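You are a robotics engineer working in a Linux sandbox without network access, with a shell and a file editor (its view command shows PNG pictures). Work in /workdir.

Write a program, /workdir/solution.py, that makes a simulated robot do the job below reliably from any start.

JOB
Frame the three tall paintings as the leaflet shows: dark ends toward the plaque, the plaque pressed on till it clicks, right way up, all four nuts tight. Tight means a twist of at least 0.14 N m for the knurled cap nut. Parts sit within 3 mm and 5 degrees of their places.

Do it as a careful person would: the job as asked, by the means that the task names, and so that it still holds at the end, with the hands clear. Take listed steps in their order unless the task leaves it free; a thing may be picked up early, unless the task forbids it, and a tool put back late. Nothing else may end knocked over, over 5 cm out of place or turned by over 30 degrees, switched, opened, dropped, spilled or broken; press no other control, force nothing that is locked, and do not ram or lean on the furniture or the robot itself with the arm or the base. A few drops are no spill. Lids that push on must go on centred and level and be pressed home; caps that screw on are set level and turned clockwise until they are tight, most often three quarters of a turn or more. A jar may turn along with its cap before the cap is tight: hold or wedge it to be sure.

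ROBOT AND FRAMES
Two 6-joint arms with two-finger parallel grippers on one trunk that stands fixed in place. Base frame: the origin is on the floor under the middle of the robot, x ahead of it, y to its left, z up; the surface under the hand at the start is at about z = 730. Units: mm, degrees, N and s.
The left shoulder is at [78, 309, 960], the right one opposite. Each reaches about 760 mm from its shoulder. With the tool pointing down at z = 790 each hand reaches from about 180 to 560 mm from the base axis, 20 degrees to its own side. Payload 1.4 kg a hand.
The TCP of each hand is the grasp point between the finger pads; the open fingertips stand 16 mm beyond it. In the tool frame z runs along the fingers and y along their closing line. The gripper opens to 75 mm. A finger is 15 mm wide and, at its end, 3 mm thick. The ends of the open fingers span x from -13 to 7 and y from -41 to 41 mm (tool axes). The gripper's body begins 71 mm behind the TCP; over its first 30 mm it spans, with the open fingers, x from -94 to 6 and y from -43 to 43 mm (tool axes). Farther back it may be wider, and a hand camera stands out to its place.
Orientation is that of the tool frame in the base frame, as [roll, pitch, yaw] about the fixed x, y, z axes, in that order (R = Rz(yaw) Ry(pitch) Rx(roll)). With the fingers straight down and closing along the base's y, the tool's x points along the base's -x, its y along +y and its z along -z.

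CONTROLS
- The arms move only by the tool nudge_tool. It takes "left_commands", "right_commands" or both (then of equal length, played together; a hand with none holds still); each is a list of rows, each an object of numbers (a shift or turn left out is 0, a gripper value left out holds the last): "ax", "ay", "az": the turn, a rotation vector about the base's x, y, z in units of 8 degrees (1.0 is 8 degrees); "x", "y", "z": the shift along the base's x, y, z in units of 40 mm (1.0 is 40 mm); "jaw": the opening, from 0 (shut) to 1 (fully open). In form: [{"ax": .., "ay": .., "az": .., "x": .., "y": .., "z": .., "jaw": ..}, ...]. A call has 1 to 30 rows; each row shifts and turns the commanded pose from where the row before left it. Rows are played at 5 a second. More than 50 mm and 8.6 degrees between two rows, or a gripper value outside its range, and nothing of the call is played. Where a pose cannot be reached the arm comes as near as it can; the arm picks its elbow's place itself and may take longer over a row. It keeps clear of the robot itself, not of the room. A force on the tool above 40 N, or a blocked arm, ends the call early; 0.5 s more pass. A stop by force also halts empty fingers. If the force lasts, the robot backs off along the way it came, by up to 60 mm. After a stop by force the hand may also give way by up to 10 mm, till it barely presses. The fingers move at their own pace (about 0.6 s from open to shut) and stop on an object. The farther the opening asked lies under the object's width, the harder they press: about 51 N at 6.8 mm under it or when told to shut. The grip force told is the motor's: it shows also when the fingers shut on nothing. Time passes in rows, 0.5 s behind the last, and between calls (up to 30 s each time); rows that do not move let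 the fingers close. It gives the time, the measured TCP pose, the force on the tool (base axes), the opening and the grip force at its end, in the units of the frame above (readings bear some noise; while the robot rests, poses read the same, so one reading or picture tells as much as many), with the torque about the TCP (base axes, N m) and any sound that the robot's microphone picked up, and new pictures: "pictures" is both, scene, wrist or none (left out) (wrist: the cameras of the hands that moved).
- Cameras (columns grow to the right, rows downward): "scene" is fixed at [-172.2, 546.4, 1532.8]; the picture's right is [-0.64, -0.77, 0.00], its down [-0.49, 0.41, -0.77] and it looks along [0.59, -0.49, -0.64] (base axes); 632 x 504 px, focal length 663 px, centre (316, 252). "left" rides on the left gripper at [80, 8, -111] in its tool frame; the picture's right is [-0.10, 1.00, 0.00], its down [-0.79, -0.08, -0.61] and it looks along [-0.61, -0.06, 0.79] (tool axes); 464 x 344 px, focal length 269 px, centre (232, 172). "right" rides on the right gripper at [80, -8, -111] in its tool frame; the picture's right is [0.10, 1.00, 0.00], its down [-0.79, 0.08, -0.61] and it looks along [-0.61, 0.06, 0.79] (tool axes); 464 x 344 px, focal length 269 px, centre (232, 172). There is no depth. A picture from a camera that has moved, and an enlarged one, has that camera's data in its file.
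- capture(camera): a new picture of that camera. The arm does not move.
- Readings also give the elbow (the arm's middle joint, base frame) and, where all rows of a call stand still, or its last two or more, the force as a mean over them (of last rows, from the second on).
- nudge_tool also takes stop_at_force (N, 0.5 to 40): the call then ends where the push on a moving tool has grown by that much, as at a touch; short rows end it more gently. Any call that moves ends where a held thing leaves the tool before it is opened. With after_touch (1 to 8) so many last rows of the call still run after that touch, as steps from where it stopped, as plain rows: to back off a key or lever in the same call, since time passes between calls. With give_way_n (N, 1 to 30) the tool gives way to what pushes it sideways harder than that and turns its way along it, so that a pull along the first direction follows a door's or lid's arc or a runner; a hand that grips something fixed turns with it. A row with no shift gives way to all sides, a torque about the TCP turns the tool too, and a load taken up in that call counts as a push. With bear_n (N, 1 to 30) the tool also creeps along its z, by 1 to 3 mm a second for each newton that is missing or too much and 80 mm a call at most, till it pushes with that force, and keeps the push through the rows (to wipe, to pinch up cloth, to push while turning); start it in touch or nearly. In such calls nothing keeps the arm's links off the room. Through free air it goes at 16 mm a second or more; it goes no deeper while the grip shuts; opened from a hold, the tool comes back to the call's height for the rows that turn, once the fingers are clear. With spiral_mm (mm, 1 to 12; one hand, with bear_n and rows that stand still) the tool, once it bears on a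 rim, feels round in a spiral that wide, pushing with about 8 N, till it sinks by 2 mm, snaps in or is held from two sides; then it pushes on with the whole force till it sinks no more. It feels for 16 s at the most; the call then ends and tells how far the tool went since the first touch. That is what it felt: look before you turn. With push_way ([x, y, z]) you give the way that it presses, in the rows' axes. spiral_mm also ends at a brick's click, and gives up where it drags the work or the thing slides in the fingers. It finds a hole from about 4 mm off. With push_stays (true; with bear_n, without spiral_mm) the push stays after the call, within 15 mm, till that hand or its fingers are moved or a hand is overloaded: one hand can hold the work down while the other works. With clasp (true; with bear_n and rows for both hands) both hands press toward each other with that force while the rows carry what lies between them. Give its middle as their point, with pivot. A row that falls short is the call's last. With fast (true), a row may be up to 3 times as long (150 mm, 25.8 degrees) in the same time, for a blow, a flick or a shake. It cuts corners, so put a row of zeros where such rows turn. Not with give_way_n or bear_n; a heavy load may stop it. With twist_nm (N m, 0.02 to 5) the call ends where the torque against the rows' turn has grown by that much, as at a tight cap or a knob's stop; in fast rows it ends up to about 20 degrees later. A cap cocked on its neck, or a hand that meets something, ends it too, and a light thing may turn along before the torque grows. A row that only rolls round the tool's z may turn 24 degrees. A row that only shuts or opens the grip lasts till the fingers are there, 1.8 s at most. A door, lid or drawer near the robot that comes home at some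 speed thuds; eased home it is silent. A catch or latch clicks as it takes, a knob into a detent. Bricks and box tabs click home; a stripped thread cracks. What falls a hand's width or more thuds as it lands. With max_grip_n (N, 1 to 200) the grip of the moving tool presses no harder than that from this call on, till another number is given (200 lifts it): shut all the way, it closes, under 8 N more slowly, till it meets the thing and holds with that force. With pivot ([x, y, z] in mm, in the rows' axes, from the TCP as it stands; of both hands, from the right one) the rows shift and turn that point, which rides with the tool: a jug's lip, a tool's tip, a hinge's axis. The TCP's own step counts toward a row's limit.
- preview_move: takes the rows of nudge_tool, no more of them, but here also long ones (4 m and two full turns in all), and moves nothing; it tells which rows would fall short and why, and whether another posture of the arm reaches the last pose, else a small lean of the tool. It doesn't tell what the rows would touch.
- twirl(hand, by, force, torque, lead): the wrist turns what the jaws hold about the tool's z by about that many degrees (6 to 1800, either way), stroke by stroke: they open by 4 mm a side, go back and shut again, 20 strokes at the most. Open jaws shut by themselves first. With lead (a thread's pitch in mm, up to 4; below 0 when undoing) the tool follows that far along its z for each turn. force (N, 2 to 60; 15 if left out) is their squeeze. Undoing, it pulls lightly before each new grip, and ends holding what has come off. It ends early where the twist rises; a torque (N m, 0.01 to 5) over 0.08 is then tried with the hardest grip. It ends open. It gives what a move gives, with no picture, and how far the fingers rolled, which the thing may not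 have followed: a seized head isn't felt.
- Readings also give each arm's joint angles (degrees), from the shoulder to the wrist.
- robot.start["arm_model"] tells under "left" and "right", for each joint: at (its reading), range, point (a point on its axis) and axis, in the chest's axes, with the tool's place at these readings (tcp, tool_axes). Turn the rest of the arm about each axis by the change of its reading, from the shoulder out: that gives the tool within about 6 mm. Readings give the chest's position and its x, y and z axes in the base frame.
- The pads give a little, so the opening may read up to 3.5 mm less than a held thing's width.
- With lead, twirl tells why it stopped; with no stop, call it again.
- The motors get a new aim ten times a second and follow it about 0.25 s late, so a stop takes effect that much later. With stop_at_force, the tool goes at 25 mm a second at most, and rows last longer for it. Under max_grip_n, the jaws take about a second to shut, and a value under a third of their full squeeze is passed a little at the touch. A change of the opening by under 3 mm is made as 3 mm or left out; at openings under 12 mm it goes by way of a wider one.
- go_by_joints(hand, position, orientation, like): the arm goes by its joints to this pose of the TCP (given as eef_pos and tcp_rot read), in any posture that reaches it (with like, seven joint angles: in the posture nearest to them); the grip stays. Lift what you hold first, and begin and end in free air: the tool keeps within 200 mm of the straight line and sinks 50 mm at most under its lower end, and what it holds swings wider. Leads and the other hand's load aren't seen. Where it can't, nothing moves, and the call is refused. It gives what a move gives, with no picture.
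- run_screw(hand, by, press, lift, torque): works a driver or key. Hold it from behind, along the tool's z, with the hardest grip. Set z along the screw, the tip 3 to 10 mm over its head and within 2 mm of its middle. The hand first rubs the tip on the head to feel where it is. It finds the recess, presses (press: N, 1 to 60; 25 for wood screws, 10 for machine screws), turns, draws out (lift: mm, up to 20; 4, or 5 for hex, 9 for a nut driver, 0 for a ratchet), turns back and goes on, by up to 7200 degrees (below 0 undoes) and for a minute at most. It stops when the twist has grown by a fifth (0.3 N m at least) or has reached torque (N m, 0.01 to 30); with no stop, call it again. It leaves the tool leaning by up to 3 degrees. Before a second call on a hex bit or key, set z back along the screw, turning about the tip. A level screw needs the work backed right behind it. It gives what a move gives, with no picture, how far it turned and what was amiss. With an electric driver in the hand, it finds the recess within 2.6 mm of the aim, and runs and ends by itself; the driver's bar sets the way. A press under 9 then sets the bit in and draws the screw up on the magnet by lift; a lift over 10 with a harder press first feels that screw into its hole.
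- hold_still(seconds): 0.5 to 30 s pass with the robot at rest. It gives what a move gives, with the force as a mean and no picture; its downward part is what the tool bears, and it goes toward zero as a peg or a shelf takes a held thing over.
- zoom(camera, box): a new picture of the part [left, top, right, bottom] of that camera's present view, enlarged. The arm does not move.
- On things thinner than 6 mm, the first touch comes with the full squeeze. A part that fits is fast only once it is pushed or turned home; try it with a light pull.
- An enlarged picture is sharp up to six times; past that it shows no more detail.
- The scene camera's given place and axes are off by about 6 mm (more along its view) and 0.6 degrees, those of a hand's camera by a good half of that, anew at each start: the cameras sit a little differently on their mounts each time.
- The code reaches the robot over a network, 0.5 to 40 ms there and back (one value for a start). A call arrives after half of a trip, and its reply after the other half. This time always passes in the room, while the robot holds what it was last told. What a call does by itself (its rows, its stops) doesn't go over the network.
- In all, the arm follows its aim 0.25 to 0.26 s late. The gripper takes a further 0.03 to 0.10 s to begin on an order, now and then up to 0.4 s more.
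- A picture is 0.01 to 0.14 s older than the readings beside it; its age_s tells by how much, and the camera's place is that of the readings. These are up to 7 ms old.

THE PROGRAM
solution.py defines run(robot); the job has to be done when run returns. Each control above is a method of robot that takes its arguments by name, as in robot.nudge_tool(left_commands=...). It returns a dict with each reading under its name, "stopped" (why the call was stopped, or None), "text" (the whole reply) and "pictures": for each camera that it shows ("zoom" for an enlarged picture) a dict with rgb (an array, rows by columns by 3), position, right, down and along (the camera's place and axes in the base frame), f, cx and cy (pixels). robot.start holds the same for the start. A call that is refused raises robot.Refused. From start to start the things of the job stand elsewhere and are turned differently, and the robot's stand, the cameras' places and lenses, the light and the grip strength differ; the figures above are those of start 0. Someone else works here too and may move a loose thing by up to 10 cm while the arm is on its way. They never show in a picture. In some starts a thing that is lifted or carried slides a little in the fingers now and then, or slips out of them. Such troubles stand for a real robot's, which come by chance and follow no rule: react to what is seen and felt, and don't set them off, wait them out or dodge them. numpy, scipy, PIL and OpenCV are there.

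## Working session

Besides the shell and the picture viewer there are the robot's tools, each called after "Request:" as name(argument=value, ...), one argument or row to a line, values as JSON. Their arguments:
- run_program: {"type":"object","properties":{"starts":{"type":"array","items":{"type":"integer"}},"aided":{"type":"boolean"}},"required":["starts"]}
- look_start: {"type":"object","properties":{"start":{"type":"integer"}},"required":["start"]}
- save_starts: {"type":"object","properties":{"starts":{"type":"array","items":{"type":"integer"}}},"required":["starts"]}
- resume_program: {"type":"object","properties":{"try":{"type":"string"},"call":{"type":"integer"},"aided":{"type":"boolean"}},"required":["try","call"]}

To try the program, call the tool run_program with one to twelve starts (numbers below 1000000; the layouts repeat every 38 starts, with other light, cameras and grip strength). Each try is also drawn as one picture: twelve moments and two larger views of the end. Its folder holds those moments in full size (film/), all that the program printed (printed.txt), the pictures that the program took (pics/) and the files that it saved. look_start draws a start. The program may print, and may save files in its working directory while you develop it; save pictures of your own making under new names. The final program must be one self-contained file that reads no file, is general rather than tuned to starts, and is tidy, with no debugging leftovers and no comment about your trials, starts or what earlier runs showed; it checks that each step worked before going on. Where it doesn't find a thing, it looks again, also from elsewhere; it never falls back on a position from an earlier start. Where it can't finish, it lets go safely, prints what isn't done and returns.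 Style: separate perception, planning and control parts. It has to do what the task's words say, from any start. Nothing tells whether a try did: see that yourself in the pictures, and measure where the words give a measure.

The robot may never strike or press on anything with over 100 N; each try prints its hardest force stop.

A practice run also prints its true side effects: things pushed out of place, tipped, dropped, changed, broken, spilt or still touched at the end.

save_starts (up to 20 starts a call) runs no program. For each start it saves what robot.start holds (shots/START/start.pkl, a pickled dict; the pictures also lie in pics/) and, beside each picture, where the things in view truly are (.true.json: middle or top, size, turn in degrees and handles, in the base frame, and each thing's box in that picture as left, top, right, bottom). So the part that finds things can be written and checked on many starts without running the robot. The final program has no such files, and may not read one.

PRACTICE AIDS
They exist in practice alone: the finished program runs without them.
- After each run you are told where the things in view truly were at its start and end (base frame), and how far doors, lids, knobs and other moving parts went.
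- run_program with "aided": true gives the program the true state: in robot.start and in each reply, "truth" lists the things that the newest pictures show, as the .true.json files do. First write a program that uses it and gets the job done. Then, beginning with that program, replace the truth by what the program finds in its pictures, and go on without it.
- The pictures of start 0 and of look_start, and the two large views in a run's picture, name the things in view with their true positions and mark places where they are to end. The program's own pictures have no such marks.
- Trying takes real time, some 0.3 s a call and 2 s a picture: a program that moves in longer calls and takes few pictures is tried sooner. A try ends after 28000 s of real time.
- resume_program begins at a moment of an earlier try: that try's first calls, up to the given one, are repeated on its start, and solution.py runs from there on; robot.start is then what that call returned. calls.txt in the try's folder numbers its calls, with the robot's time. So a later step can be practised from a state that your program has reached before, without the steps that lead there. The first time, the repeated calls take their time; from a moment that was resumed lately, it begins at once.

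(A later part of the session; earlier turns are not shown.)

```bash
cd /workdir; sed -n 296,335p src/h_job.py; cat src/f_plan.py
```

```text
    def let_go(self):
        """After a setback: lifts the hand, and puts what it still holds in a free place or back where it came from."""
        arms, thing = self.arms, self.held
        if thing and arms.opening < 5:
            T, self.held = thing.T, None
            self.world.put(thing, None, flat_pose(*T[:2, 3], TABLE_Z + TRAY_TOP / 2, yaw_of(T)), found_spread(thing.kind))
        elif thing and self.caught:
            self.release()
        elif not thing and arms.squeeze > 5:
            arms.grip(arms.opening + 10)
        height = apply(arms.tool.T, finger_points(FULL_OPENING))[:, 2].min() - TABLE_Z - 15 * bool(self.held)
        if height < CARRY_HEIGHT - 5:
            arms.withdraw(max(CARRY_HEIGHT - height, 20))
        if self.held:
            self.put_aside()

    def put_aside(self):
        """Sets the held part down where it came from or, if the hand can't do that, in a free place."""
        world, thing = self.world, self.held
        grasp = [self.grasp._replace(local=inv(thing.local))]
        leg = Scene(world, thing).best_leg(grasp, [self.origin]) or plan_rest(world, thing, grasp, as_it_lies(thing))
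        self.set_down(leg.goal if leg else self.origin)

    def slide_board(self, leg):
        arms, board = self.arms, self.world.board
        self.close_on(board, leg.grasp, 50)
        held = inv(arms.tool.T) @ board.T
        try:
            for _ in range(2):
                arms.glide(leg.goal @ inv(held), pace=8)
        finally:
            arms.grip(FULL_OPENING)
            T = arms.tool.T @ held
            self.world.put(board, None, flat_pose(*T[:2, 3], TABLE_Z, yaw_of(T)), (3, 3, 0.15, 0.05, 0.05, 3))
        arms.withdraw(55)

    def land(self, slot, place, aim, beyond=2.5):
        """Holds the part just over what it goes onto, off by aim, and lowers it that far beyond the first touch."""
        world, arms, thing = self.world, self.arms, self.held
        entry, half = slot.entry - place[2, 3], thing.shape.size[0] / 2 - 9


# ======================================================================
# Planning: where each part belongs, how to hold it and how to get it there
# ======================================================================


class Slot(NamedTuple):
    """A part's place on the board, and the height of its origin when it first meets what it goes onto."""
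    kind: str
    local: np.ndarray
    entry: float


SLOTS = ([Slot('cleat', flat_pose(x, 10, BOARD_TOP, 90), PEG_TOP) for x in COLUMNS]
         + [Slot(colour + ' painting', flat_pose(x, 10, BOARD_TOP + 7, 90), BOARD_TOP + 14)
            for colour, x in zip(('orange', 'pink', 'blue'), COLUMNS)]
         + [Slot('plaque', flat_pose(0, PLAQUE_Y, BOARD_TOP), PIN_TOP - 1)]
         + [Slot('long rail', flat_pose(0, y, BOARD_TOP), STUD_TOP) for y in (STUD_Y, -STUD_Y)]
         + [Slot('short rail', flat_pose(x, 0, BOARD_TOP, 90), STUD_TOP - 12) for x in (STUD_X, -STUD_X)]
         + [Slot('nut', flat_pose(x, y, NUT_SEAT), STUD_TOP)
            for x, y in ((STUD_X, STUD_Y), (-STUD_X, -STUD_Y), (-STUD_X, STUD_Y), (STUD_X, -STUD_Y))])

LEANS = (0, 8, 16, 24, 32, -10, -20, -30)
GRIP_DEPTH = {'cleat': 10, 'plaque': 8, 'rail': 11, 'nut': 13.5}
CARRY_HEIGHT, BODY_FRONT, STROKE = 62.0, 165.0, 40.0
MEETING_HEIGHT, HANDOVER_LIFT, BACK_OFF = 840.0, 60.0, 45.0
PARKED = {'left': pose((290, 480, 930), TOOL_DOWN), 'right': pose((290, -480, 930), TOOL_DOWN)}


class Grasp(NamedTuple):
    """A hand, its tool pose in the part's frame, the part's width between the fingers and their opening before."""
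    cost: float
    hand: str
    local: np.ndarray
    width: float
    opening: float


class Leg(NamedTuple):
    """A grasp and where it brings the part; there the other hand may take it over."""
    cost: float
    grasp: Grasp
    goal: np.ndarray
    taker: Grasp = None


def pinches(tip, up, closing, width, cost):
    """Grasps from the side up, at all leans about the closing line, with the fingertips as low as the point tip."""
    upright = np.c_[np.cross(up, closing), closing, -up]
    for lean, hand in itertools.product(LEANS, BASES):
        R = upright @ rot(EY * -lean)
        origin = tip + up * 7.25 * abs(np.sin(np.radians(lean))) - R @ (-1.25, 0, FINGER_TIP)
        yield Grasp(cost + ((lean - 4) / 20) ** 2 * (1 + (lean < 0)), hand, pose(origin, R), width, width + 6)


def grasps(kind, T):
    """The ways to take a part that lies at T. Long parts are held so that the camera sees their near end."""
    size, vertical = SHAPES[kind].size, T[2, :3]
    k = np.abs(vertical).argmax()
    up = np.eye(3)[k] * np.sign(vertical[k])
    closings = [side * axis for axis in np.eye(3) for side in (1, -1) if axis @ up == 0 and axis @ size < 62]
    if kind == 'nut' and abs(vertical[2]) > 0.98:
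        closings = [rot(EZ * yaw) @ EX for yaw in range(0, 360, 20)]
    elif kind == 'nut':
        up, closings = vertical, [side * unit(np.cross(EZ, vertical)) for side in (1, -1)]
    found = []
    for closing in closings:
        back = np.cross(up, closing)
        height, width, length = (np.linalg.norm(size * axis) for axis in (up, closing, back))
        tip = EZ * size[2] / 2 + up * (height / 2 - min(GRIP_DEPTH.get(family(kind), 11), height - 2.5))
        for shift, cost in ((max(length / 2 - 53, 0), 0), (length / 2 - 35, 0.6))[:1 + (length > 100)]:
            found += pinches(tip + shift * back, up, closing, width, cost + 0.5 * (width > length + 4))
    return found


def alike(kind, T):
    """The poses in which a part looks as it does at T."""
    period = {'nut': 20, 'cleat': 180, 'rail': 180}.get(family(kind), 360)
    return [T @ flat_pose(0, 0, 0, yaw) for yaw in range(0, 360, period)]


def lowest(kind, T):
    return apply(T, SHAPES[kind].points)[:, 2].min()


def levelled(thing):
    """A thing's pose, without a tilt that is too small to be sure of."""
    T = thing.T
    return flat_pose(*T[:3, 3], yaw_of(T)) if tilt_of(T) < (12 if thing.kind == 'nut' else 3) else T


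def fallen(kind, T):
    """Where a part comes to stand that is let go at T, on one edge of its underside."""
    if not 10 < tilt_of(T) < 60:
        return T
    points = apply(T, SHAPES[kind].points)
    edge = points[points[:, 2] < points[:, 2].min() + 1].mean(0)
    return pose(edge, rot(unit(np.cross(T[:3, 2], EZ)) * tilt_of(T))) @ pose(-edge) @ T


def offset(world, thing, place):
    """A part's step from its place on the board, in the place's axes."""
    return step_between(np.eye(4), inv(world.board.T @ place) @ thing.T)


def nearest_place(world, slot, T):
    """Of the poses on the board that fill a slot, the one turned most like T."""
    return min(alike(slot.kind, slot.local), key=lambda place: np.linalg.norm(step_between(world.board.T @ place, T)[3:]))


def sits_in(world, thing, slot):
    """Whether a part sits in a slot or, if it is a nut, at any height on the slot's stud."""
    place = inv(thing.T) @ world.board.T @ nearest_place(world, slot, thing.T)
    if thing.kind == 'nut':
        x, y, z = apply(inv(world.board.T @ slot.local), thing.middle)
        return np.hypot(x, y) < 6 and 0 < z < 22
    return np.linalg.norm(apply(place, thing.shape.corners()) - thing.shape.corners(), axis=1).max() < 3.5


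def top_end(world, thing, place):
    """How high the higher end of a part is over its place."""
    step = offset(world, thing, place)
    return step[2] + (thing.shape.size[0] / 2 - 9) * abs(np.radians(step[4]))


def carry_lift(kind, T):
    """How far a part at T must rise to clear everything."""
    return max(TABLE_Z + CARRY_HEIGHT - lowest(kind, T), 20)


def reach_cost(world, hand, T, spare=3.0):
    """How awkward the true tool pose T is for the arm; infinite without so many degrees to spare."""
    q = world.tools[hand].rough_reading_for(T)
    margin = np.r_[np.minimum(q - JOINT_LOW, JOINT_HIGH - q) - (0, 0, 5, 0, 0, 0), (apply(T, HAND_BULK)[:, 0].min() - BODY_FRONT) / 2 + 2]
    return np.inf if margin.min() < spare else float((np.maximum(1 - margin / (20, 20, 30, 12, 20, 25, 10), 0) ** 2).sum())


class Scene:
    """What stands in the way of a hand that works on one thing."""

    def __init__(self, world, thing):
        self.world, self.thing = world, thing
        self.bodies = [(shape, inv(T)) for shape, T in world.bodies(thing)]
        # A part that seems sunk in what it stands on shows by how much heights are misjudged around it.
        height = lowest(thing.kind, thing.T) - TABLE_Z if thing else 0
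        self.sunk = TRAY_TOP - height if 3 < height < TRAY_TOP else max(-height, 0)
        self.ground = [(shape, inv(raised(T, -self.sunk))) for name, (shape, T) in world.fixtures.items() if name != 'mat']

    @staticmethod
    def gap(bodies, points):
        near = [(shape, back) for shape, back in bodies
                if (np.abs(apply(back, points[0])) < shape.size / 2 + 250).all()]
        return min([shape.distance(apply(back, points)) for shape, back in near], default=99)

    def room(self, T, opening):
        """The room that the fingers have beside things; none where the hand meets the table or its bulk anything."""
        fingers, bulk = apply(T, finger_points(opening)), apply(T, HAND_BULK)
        below = min(fingers[:, 2].min() - TABLE_Z + self.sunk, self.gap(self.ground, fingers))
        if below < 1 or min(bulk[:, 2].min() - TABLE_Z, self.gap(self.bodies + self.ground, bulk)) < 7:
            return 0
        return min(self.gap(self.bodies, fingers), 3 * below)

    def best_opening(self, T, width):
        """The most room that the open fingers can have on both their sides, and the opening for it."""
        return max((min(self.room(T, width + 2 * gap), gap), width + 2 * gap) for gap in (7, 5, 4, 2.5, 1.5))

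    def reach(self, grasp, T, lift):
        tool = T @ grasp.local
        cost = reach_cost(self.world, grasp.hand, tool)
        return cost if cost == np.inf else cost + reach_cost(self.world, grasp.hand, raised(tool, lift)) / 2

    def blind(self, grasp, T):
        """The share of a part at T that other things hide from the camera of the hand that takes it."""
        eye, points = (T @ grasp.local @ self.world.cameras[grasp.hand].local)[:3, 3], apply(T, self.thing.shape.points[::7])
        return np.any([shape.hides(apply(back, points), apply(back, eye)) for shape, back in self.bodies], axis=0).mean()

    def allows(self, hand, T, opening):
        """Whether a hand can just about take the true tool pose T."""
        return reach_cost(self.world, hand, T, spare=-2) < np.inf and self.room(raised(T, 1), opening) > 0

    def picks(self):
        """The grasps that fit the thing where it lies, each with its best opening; the easiest first."""
        T, found = levelled(self.thing), []
        lift = carry_lift(self.thing.kind, T)
        for grasp in grasps(self.thing.kind, T):
            cost = self.reach(grasp, T, lift)
            if cost < np.inf:
                room, opening = self.best_opening(T @ grasp.local, grasp.width)
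                if room > 1:
                    found.append(grasp._replace(cost=grasp.cost + cost + 2 / room + 2 * self.blind(grasp, T), opening=opening))
        return sorted(found, key=lambda grasp: grasp.cost)

    def best_leg(self, options, goals, bound=np.inf, stroke=0):
        """The cheapest leg to one of the goals, or None. From there the part must be able to turn by stroke."""
        best, lift = None, carry_lift(self.thing.kind, goals[0])
        for grasp, goal in itertools.product(options, goals):
            if grasp.cost >= bound:
                break
            cost = grasp.cost + self.reach(grasp, goal, lift)
            if cost < bound and stroke:
                cost += self.reach(grasp, goal @ flat_pose(0, 0, 0, stroke), 0)
            if cost < bound:
                room = self.room(goal @ grasp.local, grasp.width + 1)
                cost += 2 / (room + 1) if room > 0.3 else np.inf
            if cost < bound:
                best, bound = Leg(cost, grasp, goal), cost
        return best


def resting_places(world, thing, turns, keep_out):
    """Free level places for the thing, turned in one of these ways: on the mat, a tray or, failing these, the paintings."""
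    cells = {name: footprint(*body) for name, body in world.fixtures.items()}
    tray = cells['green tray'] | cells['yellow tray']
    level = (tray | cells['mat']) & (cv2.morphologyEx(np.uint8(tray), cv2.MORPH_GRADIENT, np.ones((9, 9))) == 0)
    taken = [footprint(shape, T, 0) for shape, T in world.bodies(thing) + keep_out] + [cells['leaflet']]
    level, free = (MAP_STEP * cv2.distanceTransform(np.uint8(mask), cv2.DIST_L2, 3)
                   for mask in (level, ~np.any(taken, axis=0)))
    middles = np.argwhere(level[::8, ::8] > 0) * 8
    body = (grid(np.linspace(-0.5, 0.5, 15), (-0.5, 0, 0.5), (-0.5, 0.5))) * thing.shape.size
    places = []
    for R in turns:
        under = np.clip(middles[:, None] + (body @ R.T)[:, :2] / MAP_STEP, 0, np.array(MAP_X.shape) - 1).astype(int)
        space = free[under[..., 0], under[..., 1]].min(1)
        fits = (level[under[..., 0], under[..., 1]].min(1) > 0) & (space > 14)
        for (i, j), gap in zip(middles[fits], space[fits]):
            T = pose((MAP_X[i, j], MAP_Y[i, j], 0) - R[:, 2] * thing.shape.size[2] / 2, R)
            places.append((np.hypot(*(T[:2, 3] - thing.T[:2, 3])) / 400 + 20 / min(gap, 40) + tilt_of(T) / 25, T, tray[i, j]))
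    places = [(cost, raised(T, TABLE_Z + TRAY_TOP * on_tray - lowest(thing.kind, T)))
              for cost, T, on_tray in places]
    if upright(thing) and sum(t.kind.endswith('painting') and t.parent is world.board for t in world.things) == 3:
        spots = [world.board.T @ flat_pose(x, 10, PAINTING_TOP, yaw) for x in COLUMNS for yaw in (0, 90, 180, 270)
                 if x == 0 or thing.kind == 'nut']
        places += [(3.0, T) for T in spots]
    return sorted(places, key=lambda place: place[0])


def upright(thing):
    return tilt_of(thing.T) < (12 if thing.kind == 'nut' else 40)


def righted(nut):
    """Orientations in which a nut that is let go falls upright or, from its back, onto its side."""
    R, tilt = nut.T[:3, :3], tilt_of(nut.T)
    if tilt > 135:
        return [R @ rot(axis * turn) for axis in (EX, EY) for turn in (55, -55)]
    return [rot(unit(np.cross(R[:, 2], EZ)) * (tilt - left)) @ R for left in (0, 25, 36) if left < tilt]


def as_it_lies(thing):
    """The level orientation that is nearest to the thing's own."""
    R = thing.T[:3, :3]
    k = np.abs(R[2]).argmax()
    return [np.eye(3) if upright(thing) else rot(np.degrees(np.cross(R[:, k] * np.sign(R[2, k]), EZ))) @ R]


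def plan_rest(world, thing, picks, ways, onward=None, keep_out=()):
    """A leg to a free place, in one of these orientations at any yaw, from which one of the grasps onward can take it."""
    scene, best, tried = Scene(world, thing), None, 0
    round_part = thing.kind == 'nut' and upright(thing)
    turns = [rot(EZ * yaw) @ R for R in ways for yaw in range(0, 360, 360 if round_part else 30)]
    for cost, T in resting_places(world, thing, turns, list(keep_out)):
        bound, goals = best.cost if best else np.inf, alike(thing.kind, T) if round_part else [T]
        if tried > 60 or cost >= bound:
            break
        if onward:
            second = scene.best_leg(onward, alike(thing.kind, T), bound - cost)
            if not second:
                continue
            cost += second.cost
        first = scene.best_leg(picks, goals, bound - cost)
        best = first._replace(cost=first.cost + cost) if first else best
        tried += best is not None
    return best


def varied(options, count):
    """The first grasps of each hand that differ in more than their turn about a nut's axis."""
    chosen = {}
    for grasp in options:
        key = grasp.hand, round(grasp.local[2, 2], 2), round(grasp.local[2, 0], 2), round(np.hypot(*grasp.local[:2, 3]))
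        chosen.setdefault(key, grasp)
    return list(chosen.values())[:count]


def hands_apart(world, still, moving):
    """Whether an arm keeps off another, still one. Each is given as its hand and the true tool poses that it passes."""
    def outline(hand, poses):
        joints = [joint_axes(hand, world.tools[hand].rough_reading_for(T))[0] for T in poses]
        return (np.concatenate([np.linspace(points[2:4], points[3:5], 5).reshape(-1, 3) for points in joints]),
                np.concatenate([apply(T, np.r_[finger_points(45.0)[::3], HAND_BULK]) for T in poses]))

    gaps = [[cdist(a, b).min() for a in outline(*still)] for b in outline(*moving)]
    return (np.array(gaps) > [(120, 75), (75, 22)]).all()


def from_parking(world, hand, T):
    """The true tool poses on a hand's way between its parking place and T."""
    tool = world.tools[hand]
    return [tool.true_pose(q, np.zeros(6)) for q in np.linspace(tool.reading_for(PARKED[hand]), tool.reading_for(T), 16)]


def plan_handover(world, rail, picks):
    """A leg that holds a rail in the air, a quarter turn nearer to upright, for the other hand to take its other end."""
    scene, legs, back = Scene(world, rail), [], pose(-BACK_OFF * EZ)
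    for x, y, yaw in grid(range(320, 500, 40), range(-160, 161, 80), range(0, 360, 20)):
        T = flat_pose(x, y, MEETING_HEIGHT, yaw) @ pose(R=rot(EX * 90 * (tilt_of(rail.T) > 135)))
        corners = apply(T, rail.shape.corners())
        if Scene.gap(scene.ground, corners) < 25 or corners[:, 0].min() < BODY_FRONT + 30:
            continue
        givers = [grasp._replace(cost=cost) for grasp in picks[:12] for tool in [T @ grasp.local]
                  for cost in [grasp.cost + reach_cost(world, grasp.hand, tool) + reach_cost(world, grasp.hand, tool @ back)] if cost < np.inf]
        takers = grasps(rail.kind, T) if givers else []
        for taker in takers + [grasp._replace(cost=grasp.cost + 1, local=shifted(grasp.local, -2 * grasp.local[0, 3] * EX)) for grasp in takers]:
            cost = taker.cost + scene.reach(taker, T, HANDOVER_LIFT)
            legs += [Leg(cost + giver.cost, giver, T, taker._replace(opening=taker.width + 14)) for giver in givers
                     if cost < np.inf and giver.hand != taker.hand and giver.local[0, 3] * taker.local[0, 3] < 0]
    for leg in sorted(legs, key=lambda leg: leg.cost)[:400]:
        giver, taker = leg.grasp.hand, leg.taker.hand
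        gives, takes = leg.goal @ leg.grasp.local, leg.goal @ leg.taker.local
        if (min(scene.room(gives, 45.0), scene.room(takes, 45.0)) > 10
                and hands_apart(world, (giver, [gives]), (taker, from_parking(world, taker, raised(takes, HANDOVER_LIFT)) + [takes]))
                and hands_apart(world, (taker, [takes]), (giver, from_parking(world, giver, gives @ back)))):
            return leg
    return None


def plan_righting(world, thing, picks):
    """A leg that brings a part nearer to upright or, failing that, lays it where that can be done."""
    if thing.kind != 'nut':
        return plan_handover(world, thing, picks)
    onward = [grasp for grasp in grasps('nut', thing.T) if grasp.local[2, 0] > 0 and grasp.local[2, 2] < -0.3]
    return plan_rest(world, thing, picks, righted(thing)) or plan_rest(world, thing, picks, as_it_lies(thing), onward)


def plan_leg(world, thing, slot):
    """The next leg of a part's way to its slot, and whether it ends there."""
    scene, goal = Scene(world, thing), world.board.T @ slot.local
    picks = scene.picks()
    if not upright(thing):
        return plan_righting(world, thing, picks), False
    if thing.kind == 'nut':
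        picks = varied(picks, 12)
    direct = scene.best_leg(picks, alike(thing.kind, goal), stroke=-STROKE * (thing.kind == 'nut'))
    if direct and direct.cost < 6:
        return direct, True
    onward = [grasp._replace(cost=leg.cost) for grasp in grasps(thing.kind, goal)
              for leg in [scene.best_leg([grasp], [goal], stroke=-STROKE * (thing.kind == 'nut'))] if leg]
    onward.sort(key=lambda grasp: grasp.cost)
    relay = onward and plan_rest(world, thing, picks[:12], as_it_lies(thing), varied(onward, 6) if thing.kind == 'nut' else onward[:10])
    return (direct, True) if direct and not (relay and relay.cost < direct.cost + 2) else (relay or None, False)


def free_turn(scene, hand, T, centre, opening):
    """How far the true tool pose T can turn clockwise about the upright line through centre."""
    for turn in range(0, 210, 10):
        there = swung(T, centre, -turn)
        if reach_cost(scene.world, hand, there) > 1.2 or scene.room(raised(there, 2), opening) < 1:
            break
    return turn - 10


def plan_stroke(world, nut):
    """The grasp from which a nut on its stud can be turned best, and by how much; or None."""
    scene, T, options = Scene(world, nut), levelled(nut), []
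    for grasp in grasps('nut', T):
        if reach_cost(world, grasp.hand, T @ grasp.local) < 1.2 < reach_cost(world, grasp.hand, swung(T @ grasp.local, T[:3, 3], 20)):
            turn = free_turn(scene, grasp.hand, T @ grasp.local, T[:3, 3], grasp.width + 20)
            options += [(grasp.cost - turn / 40, grasp._replace(opening=grasp.width + 20), turn)] * (turn >= 30)
    return min(options, key=lambda option: option[0])[1:] if options else None


def vantage(world, hand, point, yaw, lean, distance):
    """A free tool pose, with about that yaw and lean, from which the hand's camera looks at a point; or None."""
    camera, scene = camera_in_tool(hand), Scene(world, None)
    options = grid((0, 25, -25, 50, -50, 75, -75), range(-27, 58, 4), (0, 30, 60, 100))
    for turn, tried, farther in sorted(options, key=lambda o: abs(o[0]) / 2 + abs(o[1] - lean) + o[2] / 4):
        R = rot(EZ * (yaw + turn)) @ rot(EY * -tried) @ TOOL_DOWN
        T = pose(point - R @ (camera[:3, 3] + (distance + farther) * unit(camera[:3, 2] + 0.17 * camera[:3, 1])), R)
        if (reach_cost(world, hand, T) < 1 and apply(T, finger_points(FULL_OPENING))[:, 2].min() > TABLE_Z + CARRY_HEIGHT
                and Scene.gap(scene.ground, apply(T, HAND_BULK)) > 20):
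            return T
    return None


def table_edge(world):
    shape, T = world.fixtures['mat']
    return apply(T, shape.corners())[:, 0].min() - 22


def board_hull(start, end):
    """Bodies that cover the board's way between two poses."""
    step = step_between(start, end)
    return [(SHAPES['board'], moved(start, step * share)) for share in np.linspace(0, 1, 8)]


def working_pose(world):
    """Where to slide the board: near the robot, wholly on the table and between the trays."""
    T, shape = world.board.T, world.board.shape
    trays = [(body, inv(at)) for name, (body, at) in world.fixtures.items() if name.endswith('tray')]
    outline = shape.points[shape.points[:, 2] == 2]
    skew, options = wrap(yaw_of(T), 90), []
    for share, y in itertools.product((0, 0.5, 1), np.arange(-40, 41, 5) + world.fixtures['mat'][1][1, 3]):
        goal = flat_pose(0, y, TABLE_Z, yaw_of(T) - share * skew)
        goal[0, 3] = max(table_edge(world) + 4 - apply(goal, outline)[:, 0].min(), 385)
        gap = min(Scene.gap(trays, apply(at, outline)) for _, at in board_hull(T, goal)[3:])
        studs = apply(goal, grid((-STUD_X, STUD_X), (-STUD_Y, STUD_Y), [0]))[:, :2]
        far = max(min(np.linalg.norm(stud - base[:2]) for base in BASES.values()) for stud in studs)
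        options.append((far / 20 + max(280 - studs[:, 0].min(), 0) / 6 - min(gap, 17) + abs(share * skew) / 20 + abs(y - T[1, 3]) / 40, goal))
    return min(options, key=lambda option: option[0])[1]


def plan_slide(world, goal):
    """A leg that takes the board by two of its pegs and slides it to goal."""
    board = world.board
    scene = Scene(world, board)
    studs = [(block_shape((8, 8, STUD_TOP), 1000), flat_pose(x, y, 0)) for x, y, _ in grid((-STUD_X, STUD_X), (-STUD_Y, STUD_Y), [0])]
    legs = []
    for x, y, side in itertools.product((-32, 32), PEG_ROWS, (-1, 1)):
        for grasp in pinches(np.array([x, y, BOARD_TOP + 2.5]), EZ, side * EX, 70, 0):
            cost = grasp.cost + scene.reach(grasp, board.T, 50) + scene.reach(grasp, goal, 50)
            if cost < np.inf:
                legs.append(Leg(cost, grasp._replace(opening=FULL_OPENING), goal))
    for leg in sorted(legs, key=lambda leg: leg.cost):
        hand = apply(leg.grasp.local, np.r_[finger_points(FULL_OPENING), HAND_BULK])
        if (min(scene.room(T @ leg.grasp.local, FULL_OPENING) for T in (board.T, goal)) > 4
                and Scene.gap([(shape, inv(T)) for shape, T in studs], hand) > 8):
            return leg
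    return None


def safe_path(world, hand, start, end, held):
    """Joint readings from start to end that keep the hand, and the points that it holds, off table, leaflet and robot."""
    tool, points = world.tools[hand], np.r_[finger_points(FULL_OPENING), HAND_BULK, held]
    leaflet = inv(world.fixtures['leaflet'][1]) if 'leaflet' in world.fixtures else pose((-9999, 0, 0))

    def excess(q):
        p = apply(tool.true_pose(q, np.zeros(6)), points)
        x, y, _ = apply(leaflet, p).T
        return np.maximum([TABLE_Z + CARRY_HEIGHT - p[:, 2].min(), BODY_FRONT - p[:, 0].min(),
                           np.minimum(x + 65, 340 - np.abs(y)).max()], 0)

    step = step_between(forward(hand, start), forward(hand, end))
    count = int(max(np.linalg.norm(step[:3]) / 24, np.linalg.norm(step[3:]) / 5, np.abs(end - start).max() / 5)) + 2
    first, last, path = excess(start), excess(end), []
    for share in (1 - np.cos(np.linspace(0, np.pi, count + 1)[1:])) / 2:
        q = start + share * (end - start)
        low, near, far = np.maximum(excess(q) - first - share * (last - first), 0)
        path.append(inverse(hand, shifted(forward(hand, q), (near - far, 0, low))))
    return path
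```

```bash
cd /workdir; cat src/g_control.py; cat src/dev_main.py src/exp19.py build.sh lib41.py
```

```text
# ======================================================================
# Control: moving soft, sticky joints to where the cameras say the hand must be
# ======================================================================

# Per joint, in degrees: how far the command must lead to move it, when held or as a one-row kick; upward and downward.
LEADS = np.array([[(0.25, 1.15, 0.55, 0.7, 0.6, 0.52), (0.25, 1.4, 0.9, 0.74, 0.6, 0.52)],
                  [(0.25, 2.0, 0.9, 0.98, 0.95, 0.76), (0.25, 2.5, 1.8, 1.1, 0.95, 0.83)]])
KICK_YIELD = np.array([1, 0.6, 0.42, 0.4, 0.34, 0.36])
SCATTER = np.array([0.1, 0.25, 0.35, 0.13, 0.09, 0.08])
STIFFNESS = np.radians([80, 80, 80, 40, 10, 10])
SHAKE = np.c_[np.zeros((6, 3)), np.array([(1, 1, 0), (-1, 0, 1), (0, -1, -1), (-1, 1, 0), (1, 0, -1), (0, -1, 1)]) * (1.7, 1.6, 1.2)]
ROW_KEYS, ROW_UNITS = ('x', 'y', 'z', 'ax', 'ay', 'az'), np.array([40, 40, 40, 8, 8, 8])


class Setback(Exception):
    """A step didn't work; the part in question has to be looked at afresh."""


def lead(move):
    return np.where(move > 0, LEADS[0, 0], -LEADS[0, 1]) * (np.abs(move) > 0.2)


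def gauge(T, at, tolerances, slant=(0, 0)):
    """Measures a step of the tool pose T in tolerances of the pose at; steps along the slant count as upright ones."""
    shear = np.eye(6)
    shear[:2, 2] = -np.asarray(slant)
    return np.diag(1 / np.asarray(tolerances, float)) @ both(at[:3, :3].T) @ shear @ lever(T, at)


def pad_gauge(T, tolerances):
    """A gauge at the fingertips of the tool pose T, with tolerances along the pads, across them and in height."""
    across = unit(T[:3, 1] * (1, 1, 0))
    return gauge(T, pose(apply(T, PAD[:3, 3]), np.c_[np.cross(across, EZ), across, EZ]), (*tolerances, 3, 3, 2))


class Arms:
    """Both arms, of which one works while the other is parked."""

    def __init__(self, robot, world):
        self.robot, self.world = robot, world
        self.leads = {hand: LEADS.copy() for hand in BASES}
        self.hand, self.command = None, None
        self.opening, self.squeeze, self.twist, self.snaps = FULL_OPENING, 0.0, 0.0, 0
        self.reply = robot.start

    @property
    def tool(self):
        return self.world.tools[self.hand]

    def read(self, reply):
        self.reply, self.opening, self.squeeze = reply, reply[self.hand + '_opening'], reply[self.hand + '_gripper_force']
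        self.snaps += any(line.startswith('heard') and ('snap' in line or 'click' in line)
                          for line in reply['text'].splitlines())
        R = Rotation.from_euler('xyz', reply[self.hand + '_tcp_rot'], degrees=True).as_matrix()
        self.tool.joints = inverse(self.hand, pose(reply[self.hand + '_eef_pos'], R))
        self.tool.lag, self.twist = self.command - self.tool.joints, reply[self.hand + '_moment'][2]

    def park_both(self):
        for self.hand in BASES:
            self.command = inverse(self.hand, PARKED[self.hand])
            self.sync(self.command)

    def park(self):
        self.travel(PARKED[self.hand])

    def use(self, hand, park=True):
        if hand != self.hand:
            if park:
                self.park()
            self.hand = hand
            self.command = self.tool.joints
            self.sync(self.command)

    def sync(self, joints):
        """Goes to these joint readings by an absolute command, so that the command is known again."""
        T = forward(self.hand, joints)
        angles = Rotation.from_matrix(T[:3, :3]).as_euler('xyz', degrees=True)
        try:
            self.robot.go_by_joints(hand=self.hand, position=T[:3, 3].tolist(), orientation=angles.tolist())
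            self.command = joints
        except self.robot.Refused as refusal:
            note('REFUSED', refusal)
        self.read(self.robot.hold_still(seconds=0.5))

    def play(self, path, opening=None, **options):
        """Commands the joint angles in path, one set a row. Returns whether the arm could follow."""
        rows, last = [], forward(self.hand, self.command)
        path = np.clip(path, JOINT_LOW - 1, JOINT_HIGH + 1)
        for q in path:
            step = step_between(last, forward(self.hand, q))
            parts = int(max(np.linalg.norm(step[:3]) / 48, np.linalg.norm(step[3:]) / 8.3)) + 1
            rows += [dict(zip(ROW_KEYS, (step / parts / ROW_UNITS).tolist())) for _ in range(parts)]
            last = forward(self.hand, q)
        if opening is not None:
            rows[0]['jaw'] = float(np.clip(opening / FULL_OPENING, 0, 1))
        self.command = path[-1]
        for first in range(0, len(rows), 30):
            self.read(self.robot.nudge_tool(**{self.hand + '_commands': rows[first:first + 30]}, **options))
            stopped = self.reply['stopped']
            if stopped or 'short by' in self.reply['text']:
                self.command = self.tool.joints
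                self.sync(self.command)
                if stopped:
                    raise Setback(f'the arm was stopped ({stopped})')
                return False
        return True

    def view(self, picture):
        mount = self.world.cameras[self.hand].local
        return self.world.aim(View(self.hand, picture, self.tool.joints, self.tool.lag, self.opening, mount))

    def look(self):
        return self.view(self.robot.capture(camera=self.hand)['pictures'][self.hand])

    def close_up(self, view, point, times):
        """An enlarged picture of what lies about a point of the present view."""
        half = view.size / 2 / times
        middle = np.clip(view.project(point)[0], half, view.size - half)
        box = np.r_[middle - half, middle + half].astype(int).tolist()
        return self.view(self.robot.zoom(camera=self.hand, box=box)['pictures']['zoom'])

    def travel(self, T, held=None, opening=None):
        """A long move, above everything, to the true tool pose T."""
        start, end = self.tool.joints, self.tool.reading_for(T)
        points = apply(held.local, held.shape.corners()) if held else np.zeros((0, 3))
        path = safe_path(self.world, self.hand, start, end, points)
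        self.play([q + lead(end - start) for q in [start] + path], opening)
        if np.abs(self.tool.joints - end).max() > 15:
            raise Setback('the arm got stuck on its way')
        self.sync(np.clip(end + lead(end - start), JOINT_LOW, JOINT_HIGH))

    def glide(self, T, pace=10.0):
        """A straight move to the true tool pose T, good to a few millimetres."""
        end = self.tool.reading_for(T)
        start, ahead = forward(self.hand, self.tool.joints), lead(end - self.tool.joints)
        step = step_between(start, forward(self.hand, end))
        count = int(max(np.linalg.norm(step[:3]) / pace, np.linalg.norm(step[3:]) / 5)) + 1
        path = [inverse(self.hand, moved(start, step * k / count)) for k in range(count)] + [end] * 2
        self.play([q + ahead for q in path] + [end])

    def miss(self, T, measure):
        return np.linalg.norm(measure @ step_between(self.tool.T, T))

    def steer(self, T, measure):
        """One small move towards T with those joints that are worth their scatter. Learns the leads that they need."""
        q, before, leads = self.tool.joints, self.tool.angles, self.leads[self.hand]
        J, miss, options = measure @ jacobian(self.hand, q), measure @ step_between(self.tool.T, T), []
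        for used in grid(*[(0, 1)] * 6)[1:]:
            move = np.linalg.solve((J * used).T @ (J * used) + 0.02 * np.eye(6), (J * used).T @ miss)
            options.append((np.sum((J @ move - miss) ** 2) + 0.7 * np.sum((J * used * SCATTER) ** 2), move))
        move = min(options, key=lambda option: option[0])[1]
        if np.abs(move).max() > 15:
            raise Setback('the hand is far from where it should be')
        kicked = (np.abs(move) < 0.6) & (np.arange(6) > 0)
        way = kicked.astype(int), (move < 0).astype(int), np.arange(6)
        ahead, count = np.sign(move) * leads[way], int(np.abs(move).max() / 1.5) + 1
        path = [q + (ahead + move * min(k / count, 1)) * ~kicked for k in range(count + 3)]
        path[count // 2 + 1] = np.where(kicked, q + ahead + move / KICK_YIELD, path[count // 2 + 1])
        if self.play(path + [q + move + ahead * np.eye(6)[0]]):
            short = np.clip((move - self.tool.angles + before) * np.sign(move), -0.5, 0.5)
            learnt = leads[way] + 0.4 * short / np.where(kicked, KICK_YIELD, 1)
            leads[way] = np.clip(learnt, 0.5 * LEADS[way], 1.6 * LEADS[way])
            note('   steer', move.round(2), (move - self.tool.angles + before).round(2))

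    def servo(self, T, measure, tries=5):
        """Steers until the readings put the tool within the tolerances of T."""
        for _ in range(tries):
            if self.miss(T, measure) < 1:
                break
            self.steer(T, measure)

    def sweep(self, at):
        """The shift of the pose at, which rides with the tool, for one degree of each joint."""
        return (lever(self.tool.T, at) @ jacobian(self.hand, self.tool.joints))[:3]

    def slant(self, at):
        """The sideways shift of the pose at for each millimetre that the shoulder alone lifts it."""
        way = self.sweep(at)[:, 1]
        return way[:2] / way[2]

    def press(self, drop, force, at, shake=False):
        """Lowers the tool from the shoulder by drop, then bears down with force at the pose at."""
        sink = -self.sweep(at)[2]
        down = self.tool.joints + np.eye(6)[1] * (self.leads[self.hand][0, 0, 1] + drop / sink[1])
        strain, count = np.degrees(sink) * force / 1000 / STIFFNESS, int(force / 3) + 1
        path = [down] * 2 + [down + strain * (k + 1) / count for k in range(count)]
        self.play(path + list(path[-1] + SHAKE) * shake + [path[-1]] * 2)

    def swivel(self, T, centre, turn, rise=0.0):
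        """Moves as the true tool pose T does when it turns about the upright line through centre and rises."""
        count = int(abs(turn) / 7.6) + 1
        path = np.array([self.tool.reading_for(raised(swung(T, centre, turn * k), rise * k)) for k in np.linspace(0, 1, count + 1)])
        rate = np.gradient(path, axis=0) * count / abs(turn)
        self.play(path + np.where(rate > 0, *LEADS[0]) * np.clip(rate / 0.02, -1, 1))

    def grip(self, opening, squeeze=200):
        """Takes the strain out of the arm, then sets the fingers."""
        self.play([self.tool.joints])
        self.play([self.command] * 2, opening, max_grip_n=squeeze)

    def withdraw(self, lift):
        """Lifts the hand straight up, with care over the first stretch."""
        T = self.tool.T
        for height in (7, 15):
            self.steer(raised(T, height), pad_gauge(T, (1.5, 0.7, 3)))
        self.glide(raised(T, lift))
import os, time, pickle, traceback
np.set_printoptions(precision=2,suppress=True,linewidth=200)
REC=None
def note(*a):
    with open('notes.txt','a') as f: print(f'[{REC.n}]',*[round(float(x),2) if isinstance(x,(float,np.floating)) else x for x in a],file=f)
KNOWN=('left_','right_','chest','time','truth')
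class Rec:
    def __init__(self, robot, n=0):
        self.robot=robot; self.start=robot.start; self.Refused=robot.Refused; self.n=n; self.log={n:('start',{},self.slim(robot.start))}
    def slim(self,r):
        out={k:v for k,v in r.items() if k not in('pictures','arm_model')}
        out['pictures']={c:{**{k:v for k,v in p.items() if k!='rgb'},'png':cv2.imencode('.jpg',p['rgb'],[1,95,cv2.IMWRITE_JPEG_SAMPLING_FACTOR,cv2.IMWRITE_JPEG_SAMPLING_FACTOR_444])[1].tobytes()} for c,p in (r.get('pictures') or {}).items()}
        return out
    def __getattr__(self,name):
        if name.startswith('__'): raise AttributeError(name)
        f=getattr(self.robot,name)
        def call(**kw):
            r=f(**kw); self.n+=1; self.log[self.n]=(name,kw,self.slim(r))
            m=[l for l in r['text'].split('\n') if l and not l.startswith(KNOWN) and 'allow a turn' not in l and '.png' not in l and l!='taken']
            if r.get('stopped') or m: note('!!',name,r.get('stopped'),m)
            return r
        return call
    def save(self): pickle.dump(self.log,open('log.pkl','wb'))
OWN=('left_','right_','chest','time','truth')
class Rec:
    def __init__(self, robot, n=0):
        self.robot=robot; self.start=robot.start; self.Refused=robot.Refused; self.n=n; self.log={n:('start',{},self.slim(robot.start))}
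    def slim(self,r):
        out={k:v for k,v in r.items() if k not in('pictures','arm_model')}
        out['pictures']={c:{**{k:v for k,v in p.items() if k!='rgb'},'png':cv2.imencode('.jpg',p['rgb'],[1,95,cv2.IMWRITE_JPEG_SAMPLING_FACTOR,cv2.IMWRITE_JPEG_SAMPLING_FACTOR_444])[1].tobytes()} for c,p in (r.get('pictures') or {}).items()}
        return out
    def __getattr__(self,name):
        if name.startswith('__'): raise AttributeError(name)
        f=getattr(self.robot,name)
        def call(**kw):
            r=f(**kw); self.n+=1; self.log[self.n]=(name,kw,self.slim(r))
            m=[l for l in r['text'].split('\n') if l and not l.startswith(KNOWN) and 'allow a turn' not in l and '.png' not in l and l!='taken']
            if r.get('stopped') or m: note('!!',name,r.get('stopped'),m)
            return r
        return call
    def save(self): pickle.dump(self.log,open('log.pkl','wb'))
import io
class Pk(pickle.Pickler):
    def persistent_id(self,o):
        if isinstance(o,Rec): return 'REC'
        if isinstance(o,type) and globals().get(o.__name__) is o and o.__name__ in OWN: return o.__name__
    def reducer_override(self,o):
        if type(o).__name__ in OWN and not isinstance(o,(tuple,type)): return make,(type(o).__name__,),vars(o)
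        if o is make: return str,('MAKE',)
        return NotImplemented
OWN=('Job','Lookout','Fitter','Arms','World','Frame','Thing','Tool','Shape','View')
def checkpoint(job,tag):
    import sys,types
    m=sys.modules.setdefault('devmod',types.ModuleType('devmod'))
    for k in OWN+('Slot','Grasp','Leg'): globals()[k].__module__='devmod'; setattr(m,k,globals()[k])
    robot,job.arms.robot=job.arms.robot,None; reply,job.arms.reply=job.arms.reply,None
    pickle.dump(job,open(f'ck_{REC.n}.pkl','wb')); job.arms.robot=robot; job.arms.reply=reply; note('CHECKPOINT',tag,'t',reply['time'],'cpu',time.process_time())
def restore(path):
    import sys,types
    m=sys.modules.setdefault('devmod',types.ModuleType('devmod'))
    for k in OWN+('Slot','Grasp','Leg'): globals()[k].__module__='devmod'; setattr(m,k,globals()[k])
    job=pickle.load(open(path,'rb')); job.arms.robot=REC; return job
OVER={}
_absorb=World.absorb
def absorb(self,views,things,**o):
    r=_absorb(self,views,things,**o)
    if len(views)==1 and REC:
        v=views[0]; OVER[REC.n]=[visible_edges(v,t.shape,t.T,self.bodies(t))[0] for t in things] if self.aim2(v) else None
    return r
def aim2(self,v):
    v.T=self.tools[v.hand].true_pose(v.joints,v.lag)@self.cameras[v.hand].local; return True
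World.absorb=absorb; World.aim2=aim2
_save=Rec.save
def save(self): _save(self); pickle.dump(OVER,open('over.pkl','wb'))
Rec.save=save
_fill=Job.fill
def fill(self,slot):
    done=_fill(self,slot)
    if done:
        self.fitted and checkpoint(self,'tight' if slot.kind=='nut' else slot.kind); REC.save()
    return done
Job.fill=fill
_near=Job.bring_board_near
def near(self):
    if not getattr(self,'stocked',0): self.stocked=1; note('stock',True,len(self.world.things)); checkpoint(self,'stock')
    done=_near(self)
    if done: checkpoint(self,'slid')
    return done
Job.bring_board_near=near
def run(robot):
    global REC,JOB
    REC=Rec(robot)
    try:
        JOB=job=Job(REC); job.work(); job.retire(); wrong=job.inspect(); job.retire()
        note('ALL DONE' if not wrong else 'GAVE UP',[s.kind for s in wrong])
    except BaseException: note(traceback.format_exc())
    REC.save()
#!/bin/bash
cd /workdir; (echo "import os; os.environ['OPENBLAS_NUM_THREADS']='1'"; cat src/[a-h]_*.py src/dev_main.py src/$1.py) > solution.py; python3 -m pyflakes solution.py 2>/dev/null | head; python3 -c "exec(open('solution.py').read())"
exec(open('/workdir/solution.py').read())
import glob,re
def pic(p): return {**p,'rgb':cv2.imdecode(np.frombuffer(p['png'],np.uint8),1)}
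def viewat(W,L,n):
    c,p=list(L[n][2]['pictures'].items())[0]; hand=L[n][1]['camera']; k=n
    while hand+'_eef_pos' not in L[k][2]: k-=1
    r=L[k][2]; q=inverse(hand,pose(r[hand+'_eef_pos'],Rotation.from_euler('xyz',r[hand+'_tcp_rot'],degrees=True).as_matrix()))
    return W.aim(View(hand,pic(p),q,np.zeros(6),r[hand+'_opening'],W.cameras[hand].local))
def nutsh(r,rs,rd):
    shape = Shape((19, 19, 16)); shape.post(0, 0, 0, 11, rs, 5); shape.ring(0, 0, 0, r, 24); shape.ring(0, 0, 0, 3.3, 10); shape.ring(0, 0, 11, r, 24)
    for a in np.radians(np.arange(10, 90, 10)): shape.turned.append((0, 0, 11 + 5 * np.sin(a), rd * np.cos(a), -rd / 5 * np.tan(a)))
    return shape
def plsh(i):
    s=block_shape((60,16,14),3); top=s.points[:,2]>13.9; s.points[top,:2]=np.clip(s.points[top,:2],(-30+i,-8+i),(30-i,8-i)); return s
```

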